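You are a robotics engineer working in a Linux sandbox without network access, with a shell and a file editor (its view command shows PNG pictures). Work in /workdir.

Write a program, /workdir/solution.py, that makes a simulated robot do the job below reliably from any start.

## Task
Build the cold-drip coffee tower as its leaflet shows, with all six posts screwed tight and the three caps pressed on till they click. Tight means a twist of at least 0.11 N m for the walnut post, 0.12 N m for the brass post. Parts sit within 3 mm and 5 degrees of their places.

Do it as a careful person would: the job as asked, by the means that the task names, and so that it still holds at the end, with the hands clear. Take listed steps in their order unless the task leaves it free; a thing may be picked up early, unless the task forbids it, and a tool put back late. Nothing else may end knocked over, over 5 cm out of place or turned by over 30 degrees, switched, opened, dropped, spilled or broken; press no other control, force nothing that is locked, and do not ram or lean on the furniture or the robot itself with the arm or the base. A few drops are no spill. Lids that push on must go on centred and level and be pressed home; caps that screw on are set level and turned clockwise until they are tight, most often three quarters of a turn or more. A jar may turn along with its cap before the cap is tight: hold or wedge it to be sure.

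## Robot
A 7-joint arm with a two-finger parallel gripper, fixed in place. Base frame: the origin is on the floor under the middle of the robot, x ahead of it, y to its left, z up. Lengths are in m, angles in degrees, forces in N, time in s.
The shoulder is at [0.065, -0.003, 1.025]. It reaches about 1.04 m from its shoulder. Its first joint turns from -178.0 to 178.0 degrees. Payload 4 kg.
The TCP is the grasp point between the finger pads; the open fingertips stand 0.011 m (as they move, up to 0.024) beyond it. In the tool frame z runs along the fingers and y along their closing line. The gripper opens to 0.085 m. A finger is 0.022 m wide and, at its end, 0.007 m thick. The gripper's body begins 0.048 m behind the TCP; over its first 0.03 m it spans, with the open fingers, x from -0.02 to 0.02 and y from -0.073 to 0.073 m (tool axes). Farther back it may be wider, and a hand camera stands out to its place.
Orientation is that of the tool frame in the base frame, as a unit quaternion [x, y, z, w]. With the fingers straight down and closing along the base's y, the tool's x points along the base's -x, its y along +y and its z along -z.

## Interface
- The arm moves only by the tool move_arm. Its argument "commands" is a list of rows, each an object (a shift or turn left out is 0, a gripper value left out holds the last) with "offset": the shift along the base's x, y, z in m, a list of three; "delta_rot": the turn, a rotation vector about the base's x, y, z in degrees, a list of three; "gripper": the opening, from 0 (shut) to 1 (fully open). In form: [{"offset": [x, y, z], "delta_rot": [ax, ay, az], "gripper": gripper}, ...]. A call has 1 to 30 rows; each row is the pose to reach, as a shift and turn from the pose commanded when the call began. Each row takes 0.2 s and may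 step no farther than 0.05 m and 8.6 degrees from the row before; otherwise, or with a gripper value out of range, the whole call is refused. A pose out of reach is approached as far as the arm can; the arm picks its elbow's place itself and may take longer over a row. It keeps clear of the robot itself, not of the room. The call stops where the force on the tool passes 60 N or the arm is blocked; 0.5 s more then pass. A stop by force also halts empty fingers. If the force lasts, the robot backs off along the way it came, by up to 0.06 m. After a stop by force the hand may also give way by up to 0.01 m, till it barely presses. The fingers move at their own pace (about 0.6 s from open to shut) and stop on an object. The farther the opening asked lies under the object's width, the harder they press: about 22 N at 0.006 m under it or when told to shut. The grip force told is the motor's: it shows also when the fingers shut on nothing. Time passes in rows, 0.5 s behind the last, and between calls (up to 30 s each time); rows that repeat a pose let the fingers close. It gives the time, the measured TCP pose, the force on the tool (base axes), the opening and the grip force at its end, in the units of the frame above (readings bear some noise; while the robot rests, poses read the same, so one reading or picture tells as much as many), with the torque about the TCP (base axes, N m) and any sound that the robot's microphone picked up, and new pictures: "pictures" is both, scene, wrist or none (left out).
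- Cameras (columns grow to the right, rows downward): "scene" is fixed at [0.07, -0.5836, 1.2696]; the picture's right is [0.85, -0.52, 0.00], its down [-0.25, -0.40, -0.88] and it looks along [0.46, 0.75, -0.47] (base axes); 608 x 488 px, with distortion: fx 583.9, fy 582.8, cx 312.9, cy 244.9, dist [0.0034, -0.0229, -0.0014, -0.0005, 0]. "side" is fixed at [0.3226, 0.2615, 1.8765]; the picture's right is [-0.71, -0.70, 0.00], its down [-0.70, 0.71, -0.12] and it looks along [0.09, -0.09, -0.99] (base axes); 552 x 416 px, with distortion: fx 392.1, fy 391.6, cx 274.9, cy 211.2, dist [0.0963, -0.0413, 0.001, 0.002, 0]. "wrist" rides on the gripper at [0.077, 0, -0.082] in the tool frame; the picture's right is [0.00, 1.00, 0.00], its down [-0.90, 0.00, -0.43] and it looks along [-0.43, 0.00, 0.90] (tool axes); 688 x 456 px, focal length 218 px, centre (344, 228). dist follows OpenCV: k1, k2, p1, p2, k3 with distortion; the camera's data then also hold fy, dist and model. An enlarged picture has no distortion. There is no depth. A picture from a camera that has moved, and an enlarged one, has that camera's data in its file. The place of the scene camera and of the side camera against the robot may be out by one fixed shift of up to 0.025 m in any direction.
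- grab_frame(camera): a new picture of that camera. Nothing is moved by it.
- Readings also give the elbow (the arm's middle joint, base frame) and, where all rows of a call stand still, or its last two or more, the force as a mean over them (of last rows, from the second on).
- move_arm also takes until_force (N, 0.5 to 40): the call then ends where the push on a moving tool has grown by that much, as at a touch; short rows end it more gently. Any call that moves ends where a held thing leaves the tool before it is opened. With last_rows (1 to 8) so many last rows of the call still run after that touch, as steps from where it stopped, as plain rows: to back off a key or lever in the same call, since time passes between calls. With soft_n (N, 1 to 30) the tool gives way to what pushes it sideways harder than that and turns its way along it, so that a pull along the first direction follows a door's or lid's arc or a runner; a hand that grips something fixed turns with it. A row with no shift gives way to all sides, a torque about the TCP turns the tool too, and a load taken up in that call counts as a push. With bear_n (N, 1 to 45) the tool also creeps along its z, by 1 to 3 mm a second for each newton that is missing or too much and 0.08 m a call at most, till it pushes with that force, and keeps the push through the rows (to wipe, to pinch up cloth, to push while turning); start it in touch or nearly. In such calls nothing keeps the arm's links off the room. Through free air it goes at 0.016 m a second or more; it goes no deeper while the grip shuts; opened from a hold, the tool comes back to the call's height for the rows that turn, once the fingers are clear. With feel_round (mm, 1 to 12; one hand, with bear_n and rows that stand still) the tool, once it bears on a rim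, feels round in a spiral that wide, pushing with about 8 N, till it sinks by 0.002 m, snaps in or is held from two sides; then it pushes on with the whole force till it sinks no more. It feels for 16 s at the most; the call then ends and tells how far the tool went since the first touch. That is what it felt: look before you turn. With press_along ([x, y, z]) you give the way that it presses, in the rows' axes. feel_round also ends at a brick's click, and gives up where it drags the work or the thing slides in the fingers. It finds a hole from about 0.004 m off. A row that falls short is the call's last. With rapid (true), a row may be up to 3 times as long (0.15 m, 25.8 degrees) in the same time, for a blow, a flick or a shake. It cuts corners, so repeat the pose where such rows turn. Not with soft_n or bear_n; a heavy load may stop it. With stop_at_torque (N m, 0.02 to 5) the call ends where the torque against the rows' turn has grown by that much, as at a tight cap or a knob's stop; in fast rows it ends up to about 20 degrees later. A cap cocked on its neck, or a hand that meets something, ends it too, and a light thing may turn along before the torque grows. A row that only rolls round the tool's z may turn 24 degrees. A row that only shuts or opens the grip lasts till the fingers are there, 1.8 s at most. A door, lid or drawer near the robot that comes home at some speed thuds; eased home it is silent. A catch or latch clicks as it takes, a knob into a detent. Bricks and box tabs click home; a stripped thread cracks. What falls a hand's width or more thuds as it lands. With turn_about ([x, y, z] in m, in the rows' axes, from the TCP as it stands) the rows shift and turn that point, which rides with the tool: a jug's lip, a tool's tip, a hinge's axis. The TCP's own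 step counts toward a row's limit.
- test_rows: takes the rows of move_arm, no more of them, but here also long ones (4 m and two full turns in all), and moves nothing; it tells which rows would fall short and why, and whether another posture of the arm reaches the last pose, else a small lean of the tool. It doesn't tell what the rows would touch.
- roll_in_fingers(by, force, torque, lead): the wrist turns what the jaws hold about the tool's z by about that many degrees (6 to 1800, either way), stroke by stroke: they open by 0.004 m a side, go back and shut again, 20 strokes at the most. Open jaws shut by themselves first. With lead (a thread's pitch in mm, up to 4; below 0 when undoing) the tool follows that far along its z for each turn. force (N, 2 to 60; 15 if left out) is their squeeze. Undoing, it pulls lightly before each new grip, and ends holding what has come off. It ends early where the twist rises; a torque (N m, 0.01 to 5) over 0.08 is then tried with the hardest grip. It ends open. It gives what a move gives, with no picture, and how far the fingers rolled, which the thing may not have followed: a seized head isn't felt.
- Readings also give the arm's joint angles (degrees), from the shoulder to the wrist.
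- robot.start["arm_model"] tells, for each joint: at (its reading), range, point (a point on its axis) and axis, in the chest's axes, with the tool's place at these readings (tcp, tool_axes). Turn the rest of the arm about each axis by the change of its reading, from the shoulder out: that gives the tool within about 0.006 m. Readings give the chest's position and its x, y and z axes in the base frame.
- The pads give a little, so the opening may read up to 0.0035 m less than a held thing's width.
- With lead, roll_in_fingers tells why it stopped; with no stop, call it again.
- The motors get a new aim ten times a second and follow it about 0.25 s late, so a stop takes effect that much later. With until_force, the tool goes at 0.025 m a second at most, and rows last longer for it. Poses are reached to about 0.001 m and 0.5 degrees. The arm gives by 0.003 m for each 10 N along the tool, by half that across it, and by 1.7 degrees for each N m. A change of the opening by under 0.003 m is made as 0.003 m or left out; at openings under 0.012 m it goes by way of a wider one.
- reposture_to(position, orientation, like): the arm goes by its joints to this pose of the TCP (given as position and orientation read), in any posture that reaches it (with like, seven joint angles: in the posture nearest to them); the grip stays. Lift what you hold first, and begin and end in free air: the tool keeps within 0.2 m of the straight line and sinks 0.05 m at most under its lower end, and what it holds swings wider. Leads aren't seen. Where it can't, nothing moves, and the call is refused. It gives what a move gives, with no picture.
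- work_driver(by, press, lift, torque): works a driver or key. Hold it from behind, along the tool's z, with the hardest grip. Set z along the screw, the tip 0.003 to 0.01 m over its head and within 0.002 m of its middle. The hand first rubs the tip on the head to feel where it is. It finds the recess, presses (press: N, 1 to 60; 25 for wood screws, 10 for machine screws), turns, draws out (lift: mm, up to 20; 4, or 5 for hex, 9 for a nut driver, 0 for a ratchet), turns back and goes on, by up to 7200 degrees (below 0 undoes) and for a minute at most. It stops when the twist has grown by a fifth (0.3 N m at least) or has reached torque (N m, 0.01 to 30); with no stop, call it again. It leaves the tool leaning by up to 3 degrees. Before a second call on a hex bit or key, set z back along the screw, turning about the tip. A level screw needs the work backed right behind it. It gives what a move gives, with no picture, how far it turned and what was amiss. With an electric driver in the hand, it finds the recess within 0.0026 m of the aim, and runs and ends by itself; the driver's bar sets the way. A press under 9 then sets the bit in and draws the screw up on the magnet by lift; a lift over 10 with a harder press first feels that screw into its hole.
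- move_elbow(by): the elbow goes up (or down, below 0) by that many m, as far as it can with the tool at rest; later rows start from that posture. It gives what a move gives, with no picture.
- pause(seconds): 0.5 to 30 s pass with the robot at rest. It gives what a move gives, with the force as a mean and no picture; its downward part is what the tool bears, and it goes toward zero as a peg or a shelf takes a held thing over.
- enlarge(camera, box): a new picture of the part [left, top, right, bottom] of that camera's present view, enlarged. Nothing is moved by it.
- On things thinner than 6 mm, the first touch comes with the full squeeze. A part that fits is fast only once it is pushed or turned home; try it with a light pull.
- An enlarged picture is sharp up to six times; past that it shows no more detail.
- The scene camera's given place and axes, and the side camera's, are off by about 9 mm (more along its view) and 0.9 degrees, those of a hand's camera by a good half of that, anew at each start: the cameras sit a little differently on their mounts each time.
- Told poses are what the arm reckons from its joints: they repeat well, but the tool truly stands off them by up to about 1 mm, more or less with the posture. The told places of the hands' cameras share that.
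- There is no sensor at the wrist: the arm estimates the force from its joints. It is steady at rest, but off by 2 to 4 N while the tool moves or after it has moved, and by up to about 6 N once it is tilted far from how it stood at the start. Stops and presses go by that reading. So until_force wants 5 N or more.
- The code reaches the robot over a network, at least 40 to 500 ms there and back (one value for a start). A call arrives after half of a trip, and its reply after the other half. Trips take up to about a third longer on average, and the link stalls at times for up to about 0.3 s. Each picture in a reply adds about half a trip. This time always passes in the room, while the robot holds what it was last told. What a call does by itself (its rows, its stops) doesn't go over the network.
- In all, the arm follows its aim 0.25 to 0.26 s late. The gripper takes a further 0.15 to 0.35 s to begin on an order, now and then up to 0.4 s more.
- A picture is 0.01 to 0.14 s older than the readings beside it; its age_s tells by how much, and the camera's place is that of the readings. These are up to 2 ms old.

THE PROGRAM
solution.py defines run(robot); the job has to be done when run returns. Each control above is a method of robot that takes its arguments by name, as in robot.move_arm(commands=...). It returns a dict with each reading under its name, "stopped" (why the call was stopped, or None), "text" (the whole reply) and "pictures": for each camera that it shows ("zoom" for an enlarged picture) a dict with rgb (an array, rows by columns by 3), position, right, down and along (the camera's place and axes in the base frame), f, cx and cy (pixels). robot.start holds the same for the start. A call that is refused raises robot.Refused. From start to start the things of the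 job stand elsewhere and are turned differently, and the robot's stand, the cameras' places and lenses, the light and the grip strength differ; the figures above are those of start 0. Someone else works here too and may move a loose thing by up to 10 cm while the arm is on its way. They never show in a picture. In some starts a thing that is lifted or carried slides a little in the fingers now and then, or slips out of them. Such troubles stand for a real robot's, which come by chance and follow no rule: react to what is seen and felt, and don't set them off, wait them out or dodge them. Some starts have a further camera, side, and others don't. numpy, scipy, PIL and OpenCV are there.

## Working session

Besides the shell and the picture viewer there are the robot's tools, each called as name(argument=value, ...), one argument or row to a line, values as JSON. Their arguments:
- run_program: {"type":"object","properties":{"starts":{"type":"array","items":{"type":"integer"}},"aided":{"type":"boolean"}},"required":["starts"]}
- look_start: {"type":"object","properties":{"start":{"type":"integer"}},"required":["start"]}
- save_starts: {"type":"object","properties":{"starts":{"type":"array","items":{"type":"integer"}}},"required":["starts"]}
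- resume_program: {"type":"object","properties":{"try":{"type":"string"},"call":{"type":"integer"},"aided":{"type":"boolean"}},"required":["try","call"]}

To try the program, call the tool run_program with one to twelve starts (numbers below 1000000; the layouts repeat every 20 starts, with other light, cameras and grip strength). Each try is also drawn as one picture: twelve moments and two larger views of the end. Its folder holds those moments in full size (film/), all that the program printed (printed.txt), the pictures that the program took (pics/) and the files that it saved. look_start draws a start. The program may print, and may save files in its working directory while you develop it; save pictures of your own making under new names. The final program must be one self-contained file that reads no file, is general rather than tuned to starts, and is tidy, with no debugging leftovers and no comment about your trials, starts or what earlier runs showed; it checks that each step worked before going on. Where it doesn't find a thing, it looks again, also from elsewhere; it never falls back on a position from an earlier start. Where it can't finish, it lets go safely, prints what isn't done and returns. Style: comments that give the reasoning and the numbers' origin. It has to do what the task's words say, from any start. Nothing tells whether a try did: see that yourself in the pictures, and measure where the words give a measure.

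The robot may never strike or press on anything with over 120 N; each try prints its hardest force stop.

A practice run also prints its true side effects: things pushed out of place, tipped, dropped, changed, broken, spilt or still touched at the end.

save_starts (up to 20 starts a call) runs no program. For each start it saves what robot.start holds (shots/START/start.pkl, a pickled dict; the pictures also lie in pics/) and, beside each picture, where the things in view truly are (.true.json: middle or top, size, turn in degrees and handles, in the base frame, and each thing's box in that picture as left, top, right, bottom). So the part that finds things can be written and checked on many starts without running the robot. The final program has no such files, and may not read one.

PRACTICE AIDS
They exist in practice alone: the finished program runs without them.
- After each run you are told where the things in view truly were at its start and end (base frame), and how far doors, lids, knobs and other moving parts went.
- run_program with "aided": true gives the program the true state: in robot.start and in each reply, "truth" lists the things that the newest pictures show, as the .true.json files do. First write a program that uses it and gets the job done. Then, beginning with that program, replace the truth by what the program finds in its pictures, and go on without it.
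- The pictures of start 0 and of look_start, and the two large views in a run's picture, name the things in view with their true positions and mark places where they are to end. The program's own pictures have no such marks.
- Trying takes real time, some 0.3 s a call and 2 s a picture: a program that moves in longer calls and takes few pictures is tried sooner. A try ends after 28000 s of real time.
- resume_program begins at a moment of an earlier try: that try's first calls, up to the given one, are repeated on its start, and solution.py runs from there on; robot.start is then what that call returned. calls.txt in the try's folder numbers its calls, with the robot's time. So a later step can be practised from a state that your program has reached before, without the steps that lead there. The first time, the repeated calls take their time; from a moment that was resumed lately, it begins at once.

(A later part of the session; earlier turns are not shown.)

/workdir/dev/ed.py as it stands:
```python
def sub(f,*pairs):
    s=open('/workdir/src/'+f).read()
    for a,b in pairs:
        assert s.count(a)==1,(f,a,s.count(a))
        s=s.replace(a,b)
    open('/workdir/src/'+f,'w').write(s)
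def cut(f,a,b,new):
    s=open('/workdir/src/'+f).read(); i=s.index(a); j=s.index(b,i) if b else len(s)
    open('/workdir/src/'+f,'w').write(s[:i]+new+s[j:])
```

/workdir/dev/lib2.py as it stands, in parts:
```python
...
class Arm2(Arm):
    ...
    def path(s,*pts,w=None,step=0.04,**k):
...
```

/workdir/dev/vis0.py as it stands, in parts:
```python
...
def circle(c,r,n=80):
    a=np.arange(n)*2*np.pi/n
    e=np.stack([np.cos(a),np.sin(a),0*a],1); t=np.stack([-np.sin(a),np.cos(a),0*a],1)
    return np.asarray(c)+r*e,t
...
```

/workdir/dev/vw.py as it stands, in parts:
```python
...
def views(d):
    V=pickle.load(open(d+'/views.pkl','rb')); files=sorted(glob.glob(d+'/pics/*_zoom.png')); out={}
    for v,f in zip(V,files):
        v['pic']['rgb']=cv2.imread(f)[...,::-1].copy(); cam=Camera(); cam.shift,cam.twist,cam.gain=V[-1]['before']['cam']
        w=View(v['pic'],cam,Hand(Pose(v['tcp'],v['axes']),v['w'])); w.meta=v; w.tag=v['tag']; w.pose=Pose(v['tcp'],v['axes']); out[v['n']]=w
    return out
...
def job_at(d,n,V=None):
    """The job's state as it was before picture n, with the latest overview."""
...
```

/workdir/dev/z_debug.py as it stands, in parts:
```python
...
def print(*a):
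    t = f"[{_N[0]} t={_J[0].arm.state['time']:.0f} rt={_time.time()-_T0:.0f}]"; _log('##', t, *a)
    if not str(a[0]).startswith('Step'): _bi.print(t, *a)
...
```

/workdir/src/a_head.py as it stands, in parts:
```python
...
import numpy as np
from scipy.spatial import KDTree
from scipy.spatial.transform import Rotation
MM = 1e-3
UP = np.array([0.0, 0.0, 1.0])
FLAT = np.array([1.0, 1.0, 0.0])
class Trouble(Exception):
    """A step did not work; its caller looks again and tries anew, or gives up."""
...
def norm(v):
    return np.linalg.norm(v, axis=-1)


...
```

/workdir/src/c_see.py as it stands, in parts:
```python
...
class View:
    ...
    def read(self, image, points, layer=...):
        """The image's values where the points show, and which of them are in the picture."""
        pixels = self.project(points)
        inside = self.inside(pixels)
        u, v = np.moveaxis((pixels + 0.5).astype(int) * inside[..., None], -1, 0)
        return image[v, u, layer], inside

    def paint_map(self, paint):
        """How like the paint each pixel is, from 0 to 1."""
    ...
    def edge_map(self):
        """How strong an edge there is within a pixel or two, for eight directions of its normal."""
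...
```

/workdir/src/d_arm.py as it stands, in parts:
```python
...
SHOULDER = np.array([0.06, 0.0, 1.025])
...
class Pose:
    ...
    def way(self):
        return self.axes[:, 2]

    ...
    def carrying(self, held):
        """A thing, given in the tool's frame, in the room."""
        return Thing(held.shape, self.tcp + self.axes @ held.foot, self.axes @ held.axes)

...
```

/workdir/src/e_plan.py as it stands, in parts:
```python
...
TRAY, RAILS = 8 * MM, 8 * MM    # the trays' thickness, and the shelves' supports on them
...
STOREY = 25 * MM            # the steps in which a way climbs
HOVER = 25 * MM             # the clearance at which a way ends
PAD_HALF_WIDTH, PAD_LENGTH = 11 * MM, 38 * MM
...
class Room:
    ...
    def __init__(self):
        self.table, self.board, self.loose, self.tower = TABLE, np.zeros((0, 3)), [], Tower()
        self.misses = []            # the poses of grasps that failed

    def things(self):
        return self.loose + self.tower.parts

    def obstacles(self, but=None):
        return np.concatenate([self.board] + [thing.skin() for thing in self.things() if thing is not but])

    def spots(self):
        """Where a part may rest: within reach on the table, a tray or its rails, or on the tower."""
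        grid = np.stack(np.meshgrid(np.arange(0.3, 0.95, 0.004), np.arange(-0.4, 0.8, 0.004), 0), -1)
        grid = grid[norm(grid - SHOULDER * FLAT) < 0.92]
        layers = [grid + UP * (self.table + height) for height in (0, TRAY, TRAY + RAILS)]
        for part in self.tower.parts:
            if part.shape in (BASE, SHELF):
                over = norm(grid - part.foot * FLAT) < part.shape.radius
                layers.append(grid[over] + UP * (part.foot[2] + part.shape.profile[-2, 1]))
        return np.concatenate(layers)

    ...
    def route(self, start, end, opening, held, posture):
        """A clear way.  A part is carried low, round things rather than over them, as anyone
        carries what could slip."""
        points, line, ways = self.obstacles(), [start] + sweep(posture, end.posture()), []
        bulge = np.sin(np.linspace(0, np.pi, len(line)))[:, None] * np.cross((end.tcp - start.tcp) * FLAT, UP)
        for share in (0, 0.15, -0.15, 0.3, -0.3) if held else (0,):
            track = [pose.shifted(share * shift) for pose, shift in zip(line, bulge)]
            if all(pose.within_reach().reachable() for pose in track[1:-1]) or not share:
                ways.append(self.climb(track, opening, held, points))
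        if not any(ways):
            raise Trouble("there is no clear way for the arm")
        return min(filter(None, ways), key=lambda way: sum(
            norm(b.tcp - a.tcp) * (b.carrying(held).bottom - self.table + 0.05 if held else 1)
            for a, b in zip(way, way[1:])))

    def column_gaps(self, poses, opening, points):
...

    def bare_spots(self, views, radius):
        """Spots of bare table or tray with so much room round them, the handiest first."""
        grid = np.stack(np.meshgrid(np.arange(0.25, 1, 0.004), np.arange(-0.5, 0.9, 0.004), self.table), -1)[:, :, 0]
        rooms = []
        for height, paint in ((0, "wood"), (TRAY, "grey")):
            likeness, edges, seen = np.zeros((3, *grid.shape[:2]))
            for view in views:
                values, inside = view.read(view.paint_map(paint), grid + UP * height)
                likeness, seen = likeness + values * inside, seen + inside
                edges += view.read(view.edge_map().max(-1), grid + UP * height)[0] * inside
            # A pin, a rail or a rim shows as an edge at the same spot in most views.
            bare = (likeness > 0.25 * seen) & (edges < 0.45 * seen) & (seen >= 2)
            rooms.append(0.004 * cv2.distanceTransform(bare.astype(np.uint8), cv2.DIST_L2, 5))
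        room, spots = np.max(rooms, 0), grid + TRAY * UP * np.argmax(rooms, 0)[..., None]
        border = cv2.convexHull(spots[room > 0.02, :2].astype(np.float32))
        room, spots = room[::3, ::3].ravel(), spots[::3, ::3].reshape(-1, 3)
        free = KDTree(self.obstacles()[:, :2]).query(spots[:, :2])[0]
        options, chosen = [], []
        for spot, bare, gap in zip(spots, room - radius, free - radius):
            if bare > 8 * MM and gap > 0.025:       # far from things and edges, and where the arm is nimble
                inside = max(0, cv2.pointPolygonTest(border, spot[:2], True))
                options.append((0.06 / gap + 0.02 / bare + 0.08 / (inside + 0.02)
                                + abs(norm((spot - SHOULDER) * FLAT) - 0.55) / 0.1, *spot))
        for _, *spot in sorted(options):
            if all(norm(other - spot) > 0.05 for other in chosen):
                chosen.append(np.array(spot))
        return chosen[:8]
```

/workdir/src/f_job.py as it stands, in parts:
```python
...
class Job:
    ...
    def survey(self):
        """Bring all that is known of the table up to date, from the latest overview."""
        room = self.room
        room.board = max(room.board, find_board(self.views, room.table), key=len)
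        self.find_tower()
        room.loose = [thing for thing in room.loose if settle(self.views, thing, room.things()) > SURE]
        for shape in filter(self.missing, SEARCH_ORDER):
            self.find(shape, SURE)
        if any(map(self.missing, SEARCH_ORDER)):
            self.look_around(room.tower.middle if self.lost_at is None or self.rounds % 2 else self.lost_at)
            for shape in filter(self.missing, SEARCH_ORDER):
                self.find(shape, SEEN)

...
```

```bash
cd /workdir; cat dev/t11.py; cat dev/vw.py; cat dev/t10.py; cat dev/mock.py; cat dev/z_debug.py; cat dev/z_drop.py; ls runs; nproc
```

```text
from vw import *
ims=[]
for d,n in (('012_start67',22),('012_start64',22),('011_start63',22),('011_start66',22),('011_start72',22),('012_start69',22)):
    j=job_at('/workdir/runs/'+d,n); r=j.room
    G=np.stack(np.meshgrid(np.arange(.9,-.5,-.004),np.arange(1.,.25,-.004),[.749]),-1)[:,:,0][...,[1,0,2]]
    W,E,C,Gy=np.zeros((4,*G.shape[:2]))
    for v in j.views:
        a,b=v.read(v.paint_map('wood'),G); W+=a*b; C+=b; E+=v.read(v.edge_map().max(-1),G)[0]*b; Gy+=v.read(v.paint_map('grey'),G)[0]*b
    C+=1e-3
    ims.append(np.hstack([np.dstack([Gy/C,0*C+.25*(C<1.5),W/C]),np.dstack([E/C]*3)])*255)
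cv2.imwrite('/workdir/pics/b.png',np.vstack([np.hstack(ims[i:i+2]) for i in (0,2,4)]).astype('u1'))
from ld import *
def views(d):
    V=pickle.load(open(d+'/views.pkl','rb')); files=sorted(glob.glob(d+'/pics/*_zoom.png')); out={}
    for v,f in zip(V,files):
        v['pic']['rgb']=cv2.imread(f)[...,::-1].copy(); cam=Camera(); cam.shift,cam.twist,cam.gain=V[-1]['before']['cam']
        w=View(v['pic'],cam,Hand(Pose(v['tcp'],v['axes']),v['w'])); w.meta=v; w.tag=v['tag']; w.pose=Pose(v['tcp'],v['axes']); out[v['n']]=w
    return out
def state(w,k='after'):
    s=w.meta[k]; mk=lambda t:Thing(SH[t[0]],t[1],t[2]); tw=Tower(); tw.parts=[mk(t) for t in s['tower']]
    return [mk(t) for t in s['loose']],tw,(w.pose.carrying(mk(s['held'])) if s['held'] else None)
def overlay(w,k='after'):
    L,tw,h=state(w,k); return draw(w,L+tw.parts+([h] if h else []))
if __name__=='__main__':
    ims=[]; C={}
    for a in sys.argv[1:]:
        if '_' in a: d='/workdir/runs/'+a; V=views(d)
        else: ims.append(lab(overlay(V[int(a)]),f'{d[-3:]} {a} {V[int(a)].tag}'))
    sheet(ims,cols=min(3,len(ims)) if len(ims)!=4 else 2,w=688 if len(ims)<7 else 600)
def job_at(d,n,V=None):
    """The job's state as it was before picture n, with the latest overview."""
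    V=V or views(d); ks=[k for k in V if V[k].tag=='overview']; last=[k for k in ks if k<n][-9:]
    VS=[V[k] for k in last]
    if last[0]!=ks[0]:
        for v,k in zip(VS,ks[:9]): v.before=V[k]
    VS+=[V[k] for k in V if V[k].tag=='look_around' and last[-1]<k<n]
    w=V[min([k for k in V if k>=n] or [max(V)])]; L,tw,h=state(w,'before')
    job=Job.__new__(Job); job.views=VS; job.refuted=[]; room=job.room=Room(); s=w.meta['before']; room.table=s['table']; room.board=s['board']; room.loose=L; room.tower=tw
    job.held=h and w.pose.holding(h); job.V=V
    return job
from mock import *
r,job=dry(int(sys.argv[1]))
im=np.full((700,1300,3),255,'u1')
f=lambda p:(int(650-(p[1]-.2)*1300),int(700-(p[0]-.35)*1300))
for t in job.room.things()+job.room.tower.parts:
    cv2.circle(im,f(t.foot),int(t.shape.radius*1300),(0,0,0),1)
for (a,h,_),(b,h2,_) in zip(r.trace,r.trace[1:]):
    if h and h2: cv2.line(im,f(a),f(b),tuple(int(c) for c in cv2.applyColorMap(np.uint8([[min(255,(h2-.75)*800)]]),cv2.COLORMAP_JET)[0,0]),2)
cv2.imwrite('/workdir/pics/a.png',im[200:])
from ld import *
import json, builtins
class Ref(Exception): pass
class Robot:
    Refused=Ref
    def __init__(s):
        s.start=pickle.load(open('/workdir/shots/0/start.pkl','rb')); s.start['elbow']=SHOULDER+UP*.4; s.trace=[]; s.p=np.array(s.start['position']); s.R=Rotation.from_quat(s.start['orientation']).as_matrix(); s.w=0.085; s.t=0; s.job=None; s.rows=0; s.calls=0; s.pics=0; s.worst=0
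    def reply(s,stop=None,**k):
        po=Pose(s.p,s.R).posture(); s.calls+=1
        return dict(position=s.p.tolist(),orientation=Rotation.from_matrix(s.R).as_quat().tolist(),width=s.w,stopped=stop,elbow=SHOULDER+UP*.4,**{'joint angles':[0,0,0,0,-po[3],po[4],-po[5]]},**k)
    def move_arm(s,commands,until_force=None,**k):
        assert 1<=len(commands)<=30
        p0,R0=s.p,s.R; s.t+=.7
        for r in commands:
            p=p0+r['offset']; R=turn(r['delta_rot'])@R0
            assert norm(p-s.p)<=.05 and norm(turn_of(R@s.R.T))<=8.6,(norm(p-s.p),norm(turn_of(R@s.R.T)))
            s.p,s.R=p,R; s.trace.append((p,s.job.held and Pose(p,R).carrying(s.job.held).bottom,s.job.done)); s.t+=.2; s.rows+=1
            P=Pose(p,R); po=P.posture()
            if norm(P.wrist-SHOULDER)>REACH+.004 or not 10<po[4]<119 or abs(po[5])>170: print('   out of range',po,norm(P.wrist-SHOULDER))
            if 'gripper' in r:
                w=r['gripper']*.085
                s.w=w+.008 if len(commands)==1 and w<s.w-.015 else w
            if until_force==10:
                if P.carrying(s.job.held).middle[2]<s.seat.goal.middle[2]+s.seat.rest+.001: return s.reply('touch')
        return s.reply(heard='snap') if until_force==24 else s.reply()
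    def reposture_to(s,position,orientation,like): s.p=np.array(position); s.R=Rotation.from_quat(orientation).as_matrix(); return s.reply()
    def roll_in_fingers(s,**k): return s.reply('rose to the torque asked for')
def layout(n):
    d=[d for d in glob.glob('/workdir/runs/008_*') if int(d.split('start')[-1])%20==n]
    T=truth_things(json.load(open(f"/workdir/shots/{n}/pics/000_scene.true.json"))['things'])
    VS=[]
    for t in T:
        if t.shape is BASE: t.foot[2]=.75
    B=[t for t in T if t.shape is BASE][0]
    for y in (195,255,315):
        q=B.foot+[-.04,y/1e3,.008]
        if all(norm(t.foot-q)>.01 for t in T): T.append(Thing(BRASS_POST,q))
    if d:
        L,_,cam,VS=setup(d[0])
        T+=[Thing(CAP,np.r_[t.foot[:2],.758 if t.foot[2]>.753 else .75]) for t in found(d[0]) if t.shape is CAP and all(norm(u.middle-t.middle)>.015 for u in T)]
    while sum(t.shape is CAP for t in T)<3:
        T.append(next(Thing(CAP,q) for q in (B.foot+[x,.125,.008] for x in (-.105,-.055,-.005)) if all(norm(t.foot-q)>.025 for t in T)))
    for t in T:
        tt=getattr(t,'ttilt',0)
        if tt>3:
            u=Thing.resting(t.shape,t.centre*FLAT+UP*.75,tt,20 if t.shape is CAP else 90); t.foot,t.axes=u.foot,u.axes
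    return B,[t for t in T if t is not B],VS
def dry(n,edit=None,verbose=True):
    B,T,VS=layout(n)
    if edit: edit(B,T)
    g=vars(ld); g.update(fit=lambda *a,**k:None,match=lambda *a:.7,edge_match=lambda *a:.7,settle=lambda *a:.7)
    r=Robot(); job=Job(r); r.job=job; room=job.room
    def pic(*a): r.pics+=1
    job.arm.picture=pic; job.views=VS
    def cal():
        job.arm.reposture(job.lookout()); room.loose=T; room.tower.parts=[B]
        room.board=np.array([[B.foot[0]+.22+z*.57,B.foot[1]+y,.75+z] for y in np.arange(-.26,.26,.008) for z in np.arange(0,.27,.008)])
    job.calibrate=cal; job.survey=lambda:None; job.overview=lambda:None
    low=job.lower
    def lower(seat,roll): r.seat=seat; return low(seat,roll)
    job.lower=lower; out=[]; tr=job.transfer
    def transfer(thing,plan):
        roll,held,seat,fr=plan; a=Pose.putting(held,thing.rolled(roll)); b=Pose.putting(held,seat.goal.rolled(fr))
        out.append(f"{thing.shape.name[:3]}{'*' if seat.on_table else ''} {angle_between(a.way,-UP):.0f}/{angle_between(b.way,-UP):.0f} r{a.posture()[5]:.0f}/{b.posture()[5]:.0f}")
        return tr(thing,plan)
    job.transfer=transfer; t0=time.time()
    g['print']=lambda *a:None if str(a[0]).startswith('Step') else builtins.print(*a); g['ATTEMPTS']=1
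    try: job.build()
    except Trouble as e: print('FAILED',job.done)
    job.finish()
    print(n,f't={r.t:.0f} calls={r.calls} pics={r.pics} cpu={time.time()-t0:.0f}',' | '.join(out) if verbose else ' | '.join(o for o in out if '*' in o or ' 0/0' not in o))
    sys.stdout.flush(); return r,job
import ld
for k,v in list(vars(ld).items()): pass
if __name__=='__main__':
    for n in map(int,sys.argv[1:]): dry(n,verbose=len(sys.argv)<3)

# ============ development logging (not part of the final program)
import pickle as _pk, time as _time, traceback as _tb, sys as _sys, builtins as _bi
np.set_printoptions(suppress=True, linewidth=200, precision=1)
_LOG = open('dbg.txt', 'w'); _V = []; _J = []; _N = [0]; _T0 = _time.time(); _TRUTH = []
def _log(*a): _bi.print(*a, file=_LOG, flush=True)
def print(*a):
    t = f"[{_N[0]} t={_J[0].arm.state['time']:.0f} rt={_time.time()-_T0:.0f}]"; _log('##', t, *a)
    if not str(a[0]).startswith('Step'): _bi.print(t, *a)
def _d(t): return f"{t.shape.name}@{t.foot*1e3} tilt {t.tilt:.1f} h{heading_of(t.axis):.0f}"
def _state(job):
    tt = lambda t: (t.shape.name, t.foot.copy(), t.axes.copy())
    r = job.room
    return dict(loose=[tt(t) for t in r.loose], tower=[tt(t) for t in r.tower.parts], held=job.held and tt(job.held), table=r.table, board=r.board,
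                cam=(job.camera.shift, job.camera.twist, job.camera.gain), done=job.done)
def _flush():
    for v in _V:
        if 'after' not in v: v['after'] = _state(_J[0])
_call = Arm.call
def _c(self, control, **k):
    _flush(); _N[0] += 1
    try: return _call(self, control, **k)
    finally:
        s = self.state; ex = {a: s[a] for a in ('heard', 'fingers rolled', 'strokes') if s.get(a)}
        kk = {a: b for a, b in k.items() if a not in ('commands', 'position', 'orientation', 'like')}
        _log(f"  {_N[0]} {control[:6]} {len(k.get('commands', []))} {kk or ''} t={s['time']:.0f} p={np.array(s['position'])*1e3} e={(self.pose.tcp-self.aim.tcp)*1e3} F={np.array(s['force'])} w={s['width']*1e3:.1f} j={np.round(s['joint angles']).astype(int)} el={(s['elbow']-SHOULDER)@np.cross(unit((self.pose.wrist-SHOULDER)*FLAT),UP)*1e3:.0f} {ex or ''} {str(s['stopped'] or '')[:90]}")
Arm.call = _c
_pic = Arm.picture
def _p(self, box, camera):
    _N[0] += 1; v = _pic(self, box, camera); f = _sys._getframe(1)
    while f.f_code.co_name == 'close_up': f = f.f_back
    _V.append(dict(n=_N[0], tag=f.f_code.co_name, pic=dict(f=v.focal, cx=v.centre[0] + .5, cy=v.centre[1] + .5, position=v.told_eye, right=v.told_axes[:, 0], down=v.told_axes[:, 1], along=v.told_axes[:, 2]),
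                   tcp=self.pose.tcp, axes=self.pose.axes, w=self.opening, before=_state(_J[0])))
    _LASTV[:] = [v]; return v
_LASTV = []
Arm.picture = _p
def _wrap(cls, name, after, before=lambda *a: None):
    f = getattr(cls, name)
    def g(self, *a):
        b = before(self, *a); r = None
        try:
            r = f(self, *a); return r
        finally:
            try: after(self, b, r, *a)
            except Exception: _log(_tb.format_exc())
    setattr(cls, name, g)
_init = Job.__init__
def _i(self, robot): _init(self, robot); _J.append(self)
Job.__init__ = _i
_wrap(Job, 'calibrate', lambda s, b, r: _log('calibrated', s.camera.shift*1e3, np.radians(turn_of(s.camera.twist))*1e3, s.room.table*1e3, s.camera.gain*10))
_wrap(Job, 'survey', lambda s, b, r: _log('survey board', len(s.room.board), 'tower', s.room.tower.parts and (_d(s.room.tower.parts[0]), round(heading_of(s.room.tower.parts[0].axes[:, 0]), 1), round(edge_match(s.views, s.room.tower, s.room.loose), 2)), *[f"\n     {_d(t)} {match(s.views, t, s.room.things()):.2f}" for t in s.room.loose]))
_wrap(Job, 'confirm', lambda s, b, r, v, t: _log(f'confirm {_N[0]}', _d(t), f"m={match(v, t, s.room.things()):.2f} e={edge_match(v, t, s.room.things()):.2f}"))
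def _sb(s, seat, sl): return s.held.shifted(), seat.goal.foot, heading_of(s.room.tower.parts[0].axes[:, 0])
def _sa(s, b, r, seat, sl):
    part = s.arm.pose.carrying(s.held)
    _log(f'sight {_N[0]} held moved', (s.held.foot-b[0].foot)*1e3, turn_of(s.held.axes@b[0].axes.T), 'goal', seat.goal.foot*1e3, 'moved', (seat.goal.foot-b[1])*1e3, f"yaw {heading_of(s.room.tower.parts[0].axes[:, 0]):.1f} e={edge_match(_LASTV, part, s.room.things()):.2f} p={paint_match(_LASTV, part, s.room.things()):.2f} tower={edge_match(_LASTV, s.room.tower, [part]):.2f}")
_wrap(Job, 'sight', _sa, _sb)
_wrap(Job, 'lower', lambda s, b, r, seat, roll: s.held and _log('LOWERED', seat.shape.name, 'foot off', (s.arm.pose.carrying(s.held).foot-seat.goal.foot)*1e3, f'tilt {s.arm.pose.carrying(s.held).tilt:.1f}'))
_holds = Seat.holds
def _h(self, t):
    if _sys._getframe(1).f_code.co_name == 'accept': _log(f'accept {_N[0]}', t.shape.name, (t.middle-self.goal.middle)*1e3, f'tilt {t.tilt:.1f} m={match(_LASTV, t, _J[0].room.things()):.2f}')
    return _holds(self, t)
Seat.holds = _h
def _tb4(s, thing, plan):
    roll, held, seat, fr = plan; a = Pose.putting(held, thing.rolled(roll)); b = Pose.putting(held, seat.goal.rolled(fr))
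    _log('TRANSFER', _d(thing), '->', _d(seat.goal), f"lean {angle_between(a.way,-UP):.0f}/{angle_between(b.way,-UP):.0f}", a.posture()[3:], b.posture()[3:])
_wrap(Job, 'transfer', lambda *a: None, _tb4)
_run = run
def run(robot):
    try: _run(robot)
    except Exception: _log(_tb.format_exc()); _bi.print(_tb.format_exc()[-900:])
    _flush(); _pk.dump(_V, open('views.pkl', 'wb'))

# ============ development: deliberate drops with the truth logged (not part of the final program)
_DROP = dict(p=0.65, done=set(), rng=None, truth=[], first=0)
_travel = Job.travel
def _truth(job):
    _N[0] += 1; r = job.arm.robot.grab_frame(camera='scene'); T = r.get('truth') or []
    return T['things'] if isinstance(T, dict) else T
def _tr(self, pose, opening=None):
    D = _DROP
    if D['rng'] is None: D['rng'] = np.random.default_rng(int(self.arm.wide['rgb'].sum()) % 100000); D['first'] = int(D['rng'].choice([0, 2, 5, 8])); _log('FIRST', D['first'])
    if self.held and _sys._getframe(1).f_code.co_name == 'lower' and not _sys._getframe(1).f_locals['seat'].on_table and self.done not in D['done'] and self.done >= D['first']:
        D['done'].add(self.done)
        if D['rng'].random() < D['p']:
            arm = self.arm; arm.raise_elbow()
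            poses = self.room.route(arm.aim, pose, arm.opening, self.held, arm.posture(arm.aim))
            rows = [row for a, b in zip([arm.aim] + poses, poses) for row in straight(a, b)]
            k = int(len(rows) * D['rng'].uniform(0.15, 0.85)); rows = rows[max(0, k - 27) * 0:k + 3][:30]; k = min(k, len(rows) - 1)
            cmds = [{"offset": (p.tcp - arm.aim.tcp).tolist(), "delta_rot": turn_of(p.axes @ arm.aim.axes.T).tolist()} for p in rows]
            cmds[max(0, k - 1)]['gripper'] = min(1, (GRIPS[self.held.shape].width + .008) / .085)
            before = _truth(self); arm.aim = rows[-1]; name = self.held.shape.name
            try: arm.call('move_arm', commands=cmds)
            except Dropped: pass
            arm.call('pause', seconds=3)
            _log('DROPPED', name, 'near', rows[k].tcp * 1e3)
            D['pending'] = before
            raise Dropped(f'(let go on purpose: {name})')
    return _travel(self, pose, opening)
Job.travel = _tr
_NAMES = {'tower base':BASE,'ring shelf':SHELF,'blue-banded beaker':BEAKER,'beaker lid':LID,'steel filter cup':CUP,'drip screen':SCREEN,'amber water jar':JAR,'jar lid':JAR_LID,'walnut post':WALNUT_POST,'brass post':BRASS_POST,'post cap':CAP}
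_survey = Job.survey
def _sv(self):
    t0 = _time.process_time(); _survey(self); T = _truth(self); room = self.room
    _DROP['truth'].append((_N[0], T)); _pk.dump(_DROP['truth'], open('truths.pkl', 'wb'))
    old = _DROP.pop('pending', None)
    for t in T:
        s, c = _NAMES[t['name']], np.array(t['centre'])
        if s is BASE: continue
        moved = old is not None and all(norm(c - o['centre']) > .004 for o in old if o['name'] == t['name'])
        d = min([norm(u.middle - c) for u in room.things() if u.shape is s] + [1])
        if moved or d > .008:
            u = min([u for u in room.things() if u.shape is s], key=lambda u: norm(u.middle - c), default=None)
            _log('TRUTH', 'FOUND' if d <= .008 else 'MISSED', s.name, 'rel', (c - room.tower.parts[0].foot) * 1e3, 'tilt', t['tilt'], f'err {d*1e3:.0f} tilt {u.tilt if u else -1:.0f} cpu {_time.process_time()-t0:.0f}')
        if d > .008 and c[2] > .7:
            room.loose = [u for u in room.loose if u.shape is not s or match(self.views, u, room.things()) > SURE]
            if self.missing(s) > 0:
                trials = [p.shifted(c - p.middle) for p in resting_poses(s, np.zeros(3), [t['tilt']])]
                sc = [settle(self.views, p, room.things()) for p in trials]
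                room.loose.append(trials[int(np.argmax(sc))]); _log('TRUTH put', _d(room.loose[-1]), round(max(sc), 2))
    _flush(); _pk.dump(_V, open('views.pkl', 'wb'))
Job.survey = _sv
002_start0
003_start0
004_start0
005_start0
006_start0
006_start1
006_start2
006_start3
006_start4
006_start5
007_start0
007_start14
007_start18
007_start5
008_start21
008_start22
008_start23
008_start26
008_start28
008_start30
008_start32
008_start33
008_start35
008_start36
008_start37
008_start39
009_start0
010_start40
010_start41
010_start48
010_start50
011_start60
011_start63
011_start66
011_start72
012_start64
012_start67
012_start69
012_start71
2
```

```bash
cd /workdir; export OMP_NUM_THREADS=1 OPENBLAS_NUM_THREADS=1; cat dev/ed.py dev/ld.py dev/mk.sh; python - <<'EOF'
import sys; sys.path.insert(0,'dev')
from ed import *
cut('e_plan.py','    def bare_spots(self, views, radius):',None,'''    def mosaic(self, views, height, image):
        """A grid of spots at a height over the table, and the mean of what the views show there."""
        grid = np.stack(np.meshgrid(np.arange(0.2, 1.1, GRID), np.arange(-0.5, 0.9, GRID), 0), -1)[:, :, 0]
        grid = grid + UP * (self.table + height)
        readings = [view.read(image(view), grid) for view in views]
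        seen = np.sum([inside for _, inside in readings], 0)
        return grid, np.sum([values * inside for values, inside in readings], 0, float) * (seen > 1) / (seen + 0.01)

    def find_edge(self, views):
        """The table's edge runs round the largest stretch of its wood."""
        grid, wood = self.mosaic(views, 0, lambda view: view.paint_map("wood"))
        patches = ndimage.label(ndimage.binary_opening(wood > 0.3, iterations=2))[0]
        if not patches.any():
            raise Trouble("the table is not to be seen")
        largest = np.bincount(patches[patches > 0]).argmax()
        self.edge = cv2.convexHull(grid[patches == largest, :2].astype(np.float32))

    def inset(self, point):
        """How far within the table's edge a point is."""
        return cv2.pointPolygonTest(self.edge, point[:2], True)

    def bare_spots(self, views, radius):
        """Spots of bare table or tray with so much room round them, the handiest first."""
        grid, grey = self.mosaic(views, TRAY, lambda view: view.paint_map("grey"))
        wood = self.mosaic(views, 0, lambda view: view.paint_map("wood"))[1]
        # A pin, a rail or a rim on a tray shows as an edge at the same spot in most views.
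        edges = self.mosaic(views, TRAY, lambda view: view.edge_map().max(-1))[1]
        tray = (grey > 0.25) & (grey > wood)
        rooms = [GRID * ndimage.distance_transform_edt(bare) for bare in (~tray, tray & (edges < 0.45))]
        spots = grid - TRAY * UP * ~tray[..., None]
        room, spots = np.max(rooms, 0)[::3, ::3].ravel(), spots[::3, ::3].reshape(-1, 3)
        free = KDTree(self.obstacles()[:, :2]).query(spots[:, :2])[0]
        options, chosen = [], []
        for spot, bare, gap in zip(spots, room - radius, free - radius):
            inset = self.inset(spot) - radius
            if min(bare, inset) > 8 * MM and gap > 0.025:   # far from things and edges, where the arm is nimble
                options.append((0.06 / gap + 0.02 / bare + 0.08 / (inset + 0.02)
                                + abs(norm((spot - SHOULDER) * FLAT) - 0.55) / 0.1, *spot))
        for _, *spot in sorted(options):
            if all(norm(other - spot) > 0.05 for other in chosen):
                chosen.append(np.array(spot))
        return chosen[:8]
''')
sub('e_plan.py',('''HOVER = 25 * MM ''','''GRID = 4 * MM               # the spacing of the spots that are searched
HOVER = 25 * MM '''),
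('''        self.misses = []            # the poses of grasps that failed
''','''        self.edge = None            # the table's outline
        self.misses = []            # the poses of grasps that failed
'''),
('np.arange(0.3, 0.95, 0.004), np.arange(-0.4, 0.8, 0.004), 0)','np.arange(0.3, 0.95, GRID), np.arange(-0.4, 0.8, GRID), 0)'),
('''        return min(filter(None, ways), key=lambda way: sum(
            norm(b.tcp - a.tcp) * (b.carrying(held).bottom - self.table + 0.05 if held else 1)
            for a, b in zip(way, way[1:])))
''','''        return min(filter(None, ways), key=lambda way: held and sum(
            norm(b.tcp - a.tcp) * self.peril(b.carrying(held)) for a, b in zip(way, way[1:])))

    def peril(self, part):
        """How bad it would be to lose a part here: the higher the worse, and worst at the table's edge."""
        return 0.05 + part.bottom - self.table + 4 * np.clip(0.08 - self.inset(part.middle), 0, 0.12)
'''))
sub('a_head.py',('from scipy.spatial import KDTree','from scipy import ndimage\nfrom scipy.spatial import KDTree'))
sub('f_job.py',('''        room.board = max(''','''        room.find_edge(self.first_views)
        room.board = max('''))
EOF
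dev/mk.sh; cat > dev/t12.py <<'EOF'
from vw import *
ims=[]
for d,n in (('012_start67',22),('012_start64',22),('011_start63',22),('011_start66',22),('011_start72',22),('012_start69',22),('011_start60',22),('010_start41',22)):
    j=job_at('/workdir/runs/'+d,n); r=j.room
    r.find_edge(j.views)
    G,W=r.mosaic(j.views,0,lambda v:v.paint_map('wood')); Gy=r.mosaic(j.views,TRAY,lambda v:v.paint_map('grey'))[1]
    im=(np.dstack([Gy,0*W,W])*255).astype('u1'); im=cv2.resize(im,None,fx=2,fy=2)
    f=lambda p:(int((p[0]-.2)/.002),int((p[1]+.5)/.002))
    cv2.polylines(im,[np.array([f(p[0]) for p in r.edge])],True,(255,255,255))
    for rad,c in ((.02,(0,255,0)),(.066,(0,255,255)),(.085,(255,255,0))):
        S=r.bare_spots(j.views,rad); print(d,rad,len(S))
        for s in S[:4]: cv2.circle(im,f(s),int(rad/.002),c,1)
    for t in r.things(): cv2.circle(im,f(t.middle),int(t.shape.radius/.002),(200,200,200),1)
    ims.append(im)
cv2.imwrite('/workdir/pics/b.png',np.vstack([np.hstack(ims[i:i+4]) for i in (0,4)]).astype('u1'))
EOF
cd dev; time python t12.py
```

```text
def sub(f,*pairs):
    s=open('/workdir/src/'+f).read()
    for a,b in pairs:
        assert s.count(a)==1,(f,a,s.count(a))
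        s=s.replace(a,b)
    open('/workdir/src/'+f,'w').write(s)
def cut(f,a,b,new):
    s=open('/workdir/src/'+f).read(); i=s.index(a); j=s.index(b,i) if b else len(s)
    open('/workdir/src/'+f,'w').write(s[:i]+new+s[j:])
import sys,pickle,glob,time,os
import numpy as np
np.set_printoptions(suppress=True,linewidth=170,precision=2)
for f in sorted(glob.glob('/workdir/src/[a-y]_*.py')): exec(compile(open(f).read(),f,'exec'))
NAMES={'tower base':BASE,'ring shelf':SHELF,'blue-banded beaker':BEAKER,'beaker lid':LID,'steel filter cup':CUP,'drip screen':SCREEN,'amber water jar':JAR,'jar lid':JAR_LID,'walnut post':WALNUT_POST,'brass post':BRASS_POST,'post cap':CAP}
def truth_things(T):
    out=[]
    for t in T:
        s=NAMES[t['name']]; th=Thing(s,t['centre'][:2]+[t['foot_top_z'][0]]); th.ttilt=t['tilt']; th.centre=np.array(t['centre']); out.append(th)
    return out
def load(d):
    L=pickle.load(open(d+'/log.pkl','rb'))
    if os.path.exists(d+'/truth.pkl'): T=pickle.load(open(d+'/truth.pkl','rb'))
    else:
        import json; T=json.load(open(f"/workdir/shots/{int(d.split('start')[-1])%20}/pics/000_scene.true.json"))['things']
    return L,truth_things(T)
def draw(v,things,others=None,scale=1,crop=None):
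    im=cv2.resize(v.rgb[...,::-1].copy(),None,fx=scale,fy=scale,interpolation=cv2.INTER_CUBIC)
    for t in things:
        P,_=v.outline(t,list(things if others is None else others),6*v.pixel_size(t.middle)/scale)
        for u in v.project(P): cv2.circle(im,(int((u[0]+.5)*scale*16-8),int((u[1]+.5)*scale*16-8)),12,(0,255,0),-1,cv2.LINE_AA,4)
    return im
def sheet(ims,out='/workdir/pics/a.png',cols=4,w=480):
    ims=[cv2.resize(i,(w,int(w*0.663)),interpolation=cv2.INTER_AREA) for i in ims]
    while len(ims)%cols: ims.append(ims[0]*0)
    cv2.imwrite(out,np.vstack([np.hstack(ims[i:i+cols]) for i in range(0,len(ims),cols)]))
def lab(im,t):
    im=np.ascontiguousarray(im); cv2.putText(im,t,(5,25),0,0.8,(0,255,255),2); return im
def setup(d,cal=True):
    L,T=load(d); cam=Camera()
    if cal: cam.shift,cam.twist=pickle.load(open('/workdir/dev/cams.pkl','rb'))[d]
    VS=[View(l['pic'],cam) for l in L if l['tag']=='survey']
    G=np.stack(np.meshgrid(np.arange(.4,.8,.01),np.arange(-.2,.6,.01),[.75]),-1).reshape(-1,3)
    c=np.concatenate([a[b] for a,b in (v.read(v.smooth,G) for v in VS)]); cam.gain=WOOD_COLOUR/np.median(c[(c[:,0]>1.2*c[:,2])],0)
    return L,T,cam,VS
def grid(step,zs,x=(.32,.9),y=(-.36,.76)): return np.stack(np.meshgrid(np.arange(*x,step),np.arange(*y,step),zs),-1).reshape(-1,3)
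SH={s.name:s for s in NAMES.values()}
def found(d): return [Thing(SH[n],f,a) for n,f,a in pickle.load(open(d+'/found.pkl','rb'))]
def crop(v,t,K,r=40,sc=4):
    u=(v.project(t.middle)*sc).astype(int); im=np.pad(draw(v,[t],K,sc),((r*sc*3,)*2,(r*sc*3,)*2,(0,0))); u=u+r*sc*3
    return im[u[1]-r*sc:u[1]+r*sc,u[0]-int(r*sc*1.5):u[0]+int(r*sc*1.5)]
#!/bin/sh
# mk.sh            -> final solution.py ; mk.sh d [extra.py] -> with development logging
cd /workdir; cat src/[a-y]_*.py > solution.py
[ -n "$1" ] && cat dev/z_debug.py >> solution.py
[ -n "$2" ] && cat "$2" >> solution.py
python -m py_compile solution.py && wc -l solution.py
1774 solution.py
012_start67 0.02 8
012_start67 0.066 8
012_start67 0.085 8
012_start64 0.02 8
012_start64 0.066 8
012_start64 0.085 8
011_start63 0.02 8
011_start63 0.066 8
011_start63 0.085 8
011_start66 0.02 8
011_start66 0.066 8
011_start66 0.085 8
011_start72 0.02 8
011_start72 0.066 8
011_start72 0.085 8
012_start69 0.02 8
012_start69 0.066 8
012_start69 0.085 8
011_start60 0.02 8
011_start60 0.066 8
011_start60 0.085 8
010_start41 0.02 8
010_start41 0.066 8
010_start41 0.085 8
real	0m58.437s
user	0m56.028s
sys	0m1.758s
```

View /workdir/pics/b.png

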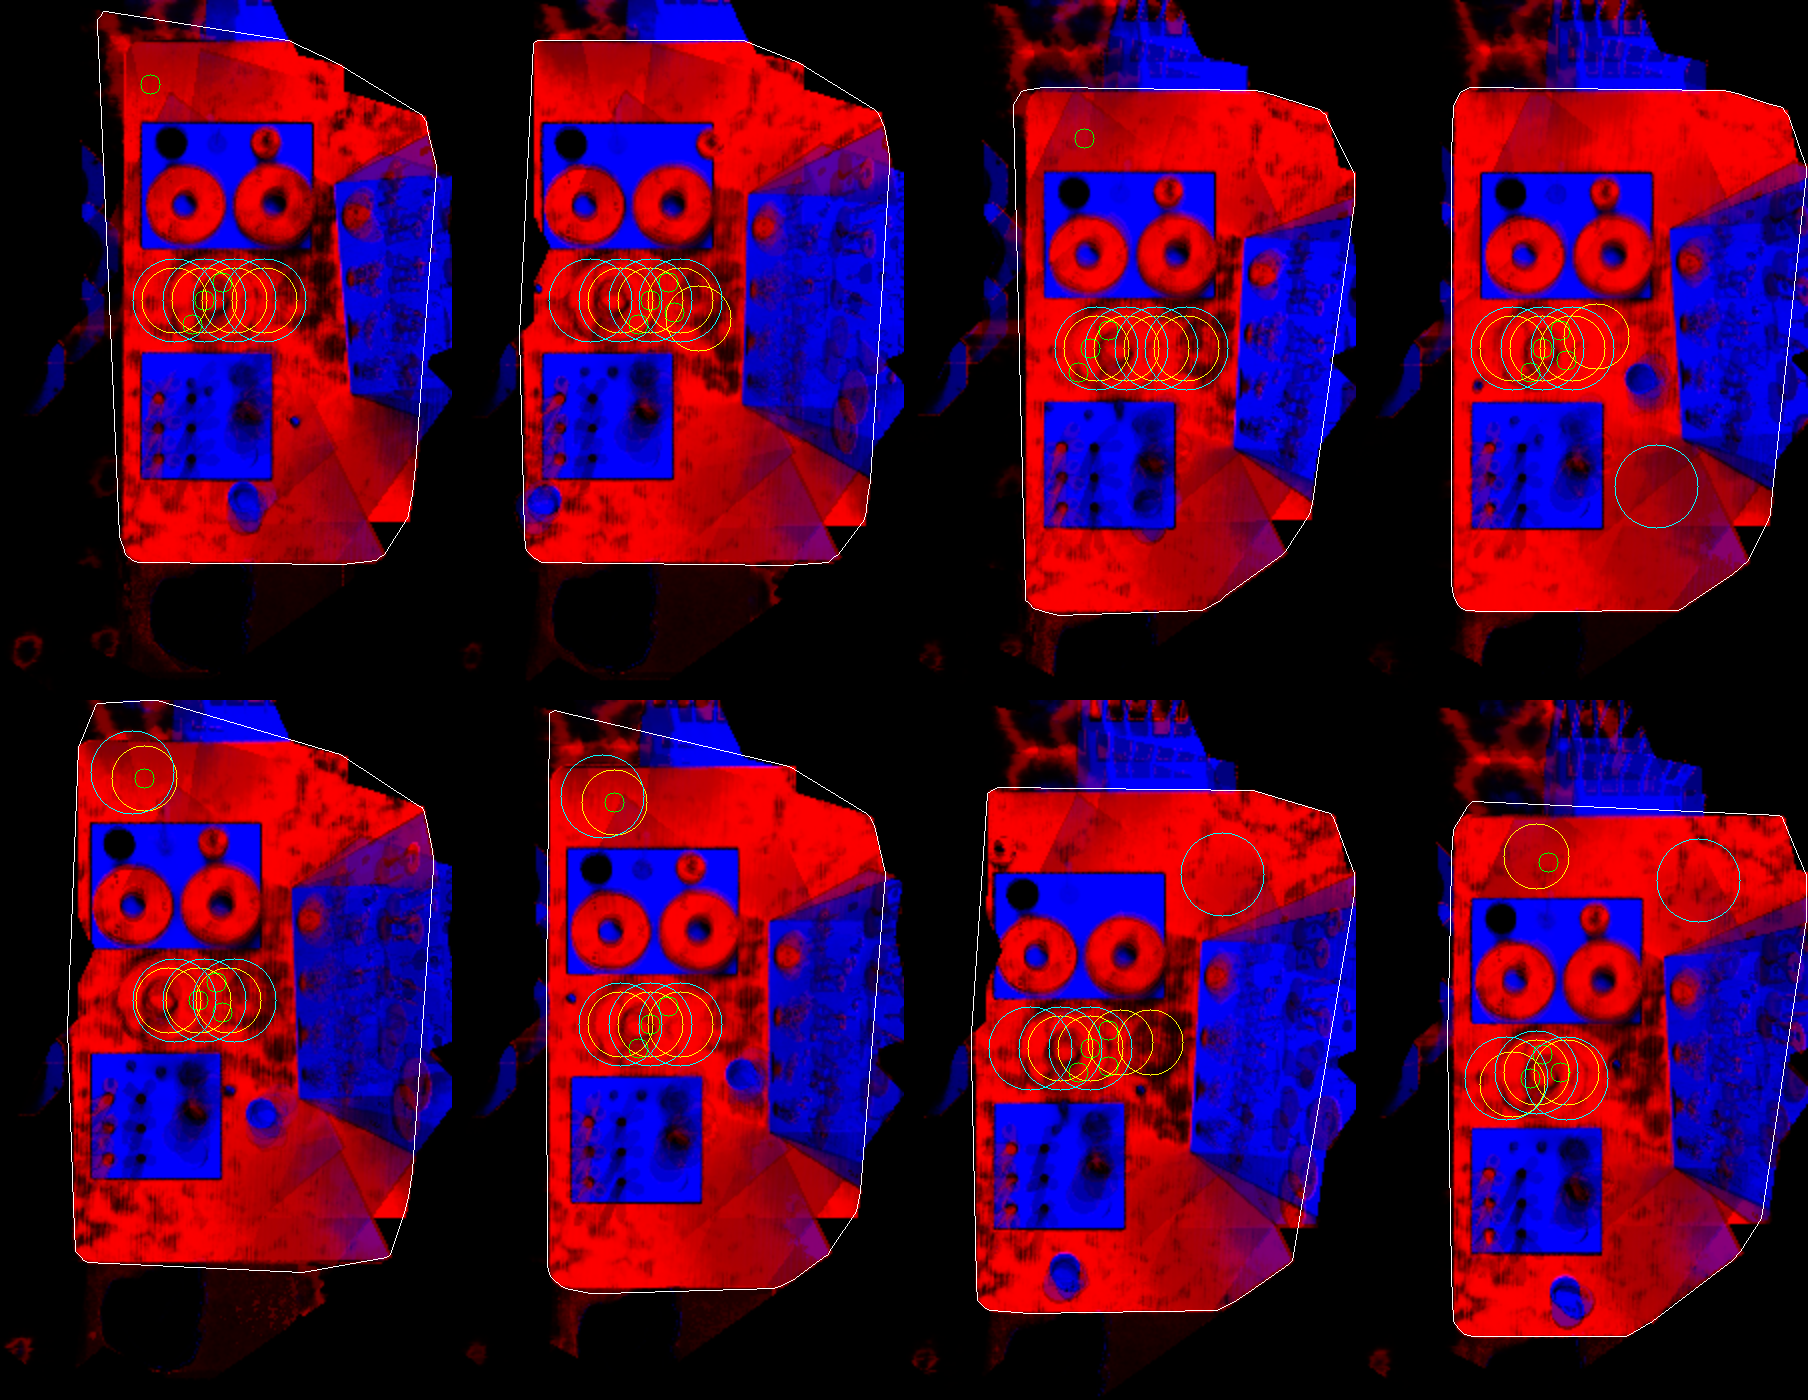

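```bash
cd /workdir; export OMP_NUM_THREADS=1 OPENBLAS_NUM_THREADS=1; python - <<'EOF'
import sys; sys.path.insert(0,'dev')
from ed import *
cut('e_plan.py','    def find_edge(self, views):','    def bare_spots','''    def find_edges(self, views):
        """The table's near and side edges: its wood runs on for 25 cm or more, a stray patch does not."""
        grid, wood = self.mosaic(views, 0, lambda view: view.paint_map("wood"))
        columns, rows = ((wood > 0.4).sum(axis) * GRID > 0.25 for axis in (0, 1))
        if not (columns.any() and rows.any()):
            raise Trouble("the table is not to be seen")
        self.edges = grid[0, columns, 0].min(), grid[rows, 0, 1].min(), grid[rows, 0, 1].max()

    def inset(self, points):
        """How far within the table's edges the points are."""
        (near, right, left), x, y = self.edges, points[..., 0], points[..., 1]
        return np.min([x - near, y - right, left - y], 0)

''')
sub('e_plan.py',("self.edge = None            # the table's outline","self.edges = (0.3, -0.4, 0.8)       # of the table; till they are measured, of what is in view"),
("grid = grid[norm(grid - SHOULDER * FLAT) < 0.92]","grid = grid[(norm(grid - SHOULDER * FLAT) < 0.92) & (self.inset(grid) > -0.02)]"),
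('''        for spot, bare, gap in zip(spots, room - radius, free - radius):
            inset = self.inset(spot) - radius
''','''        for spot, bare, gap, inset in zip(spots, room - radius, free - radius, self.inset(spots) - radius):
'''))
sub('f_job.py',('room.find_edge(','room.find_edges('))
EOF
dev/mk.sh; cd dev; sed -i 's/r.find_edge(/r.find_edges(/; s/,22)/,36)/g; s/^    cv2.polylines.*/    cv2.rectangle(im,f((r.edges[0],r.edges[1])),f((1.2,r.edges[2])),(255,255,255))/' t12.py; time python t12.py | tr '\n' ';'
```

```text
1773 solution.py
012_start67 0.02 8;012_start67 0.066 8;012_start67 0.085 8;012_start64 0.02 8;012_start64 0.066 8;012_start64 0.085 8;011_start63 0.02 8;011_start63 0.066 8;011_start63 0.085 7;011_start66 0.02 8;011_start66 0.066 8;011_start66 0.085 8;011_start72 0.02 8;011_start72 0.066 8;011_start72 0.085 8;012_start69 0.02 8;012_start69 0.066 8;012_start69 0.085 8;011_start60 0.02 8;011_start60 0.066 8;011_start60 0.085 8;010_start41 0.02 8;010_start41 0.066 8;010_start41 0.085 7;
real	0m58.445s
user	0m56.651s
sys	0m1.696s
```

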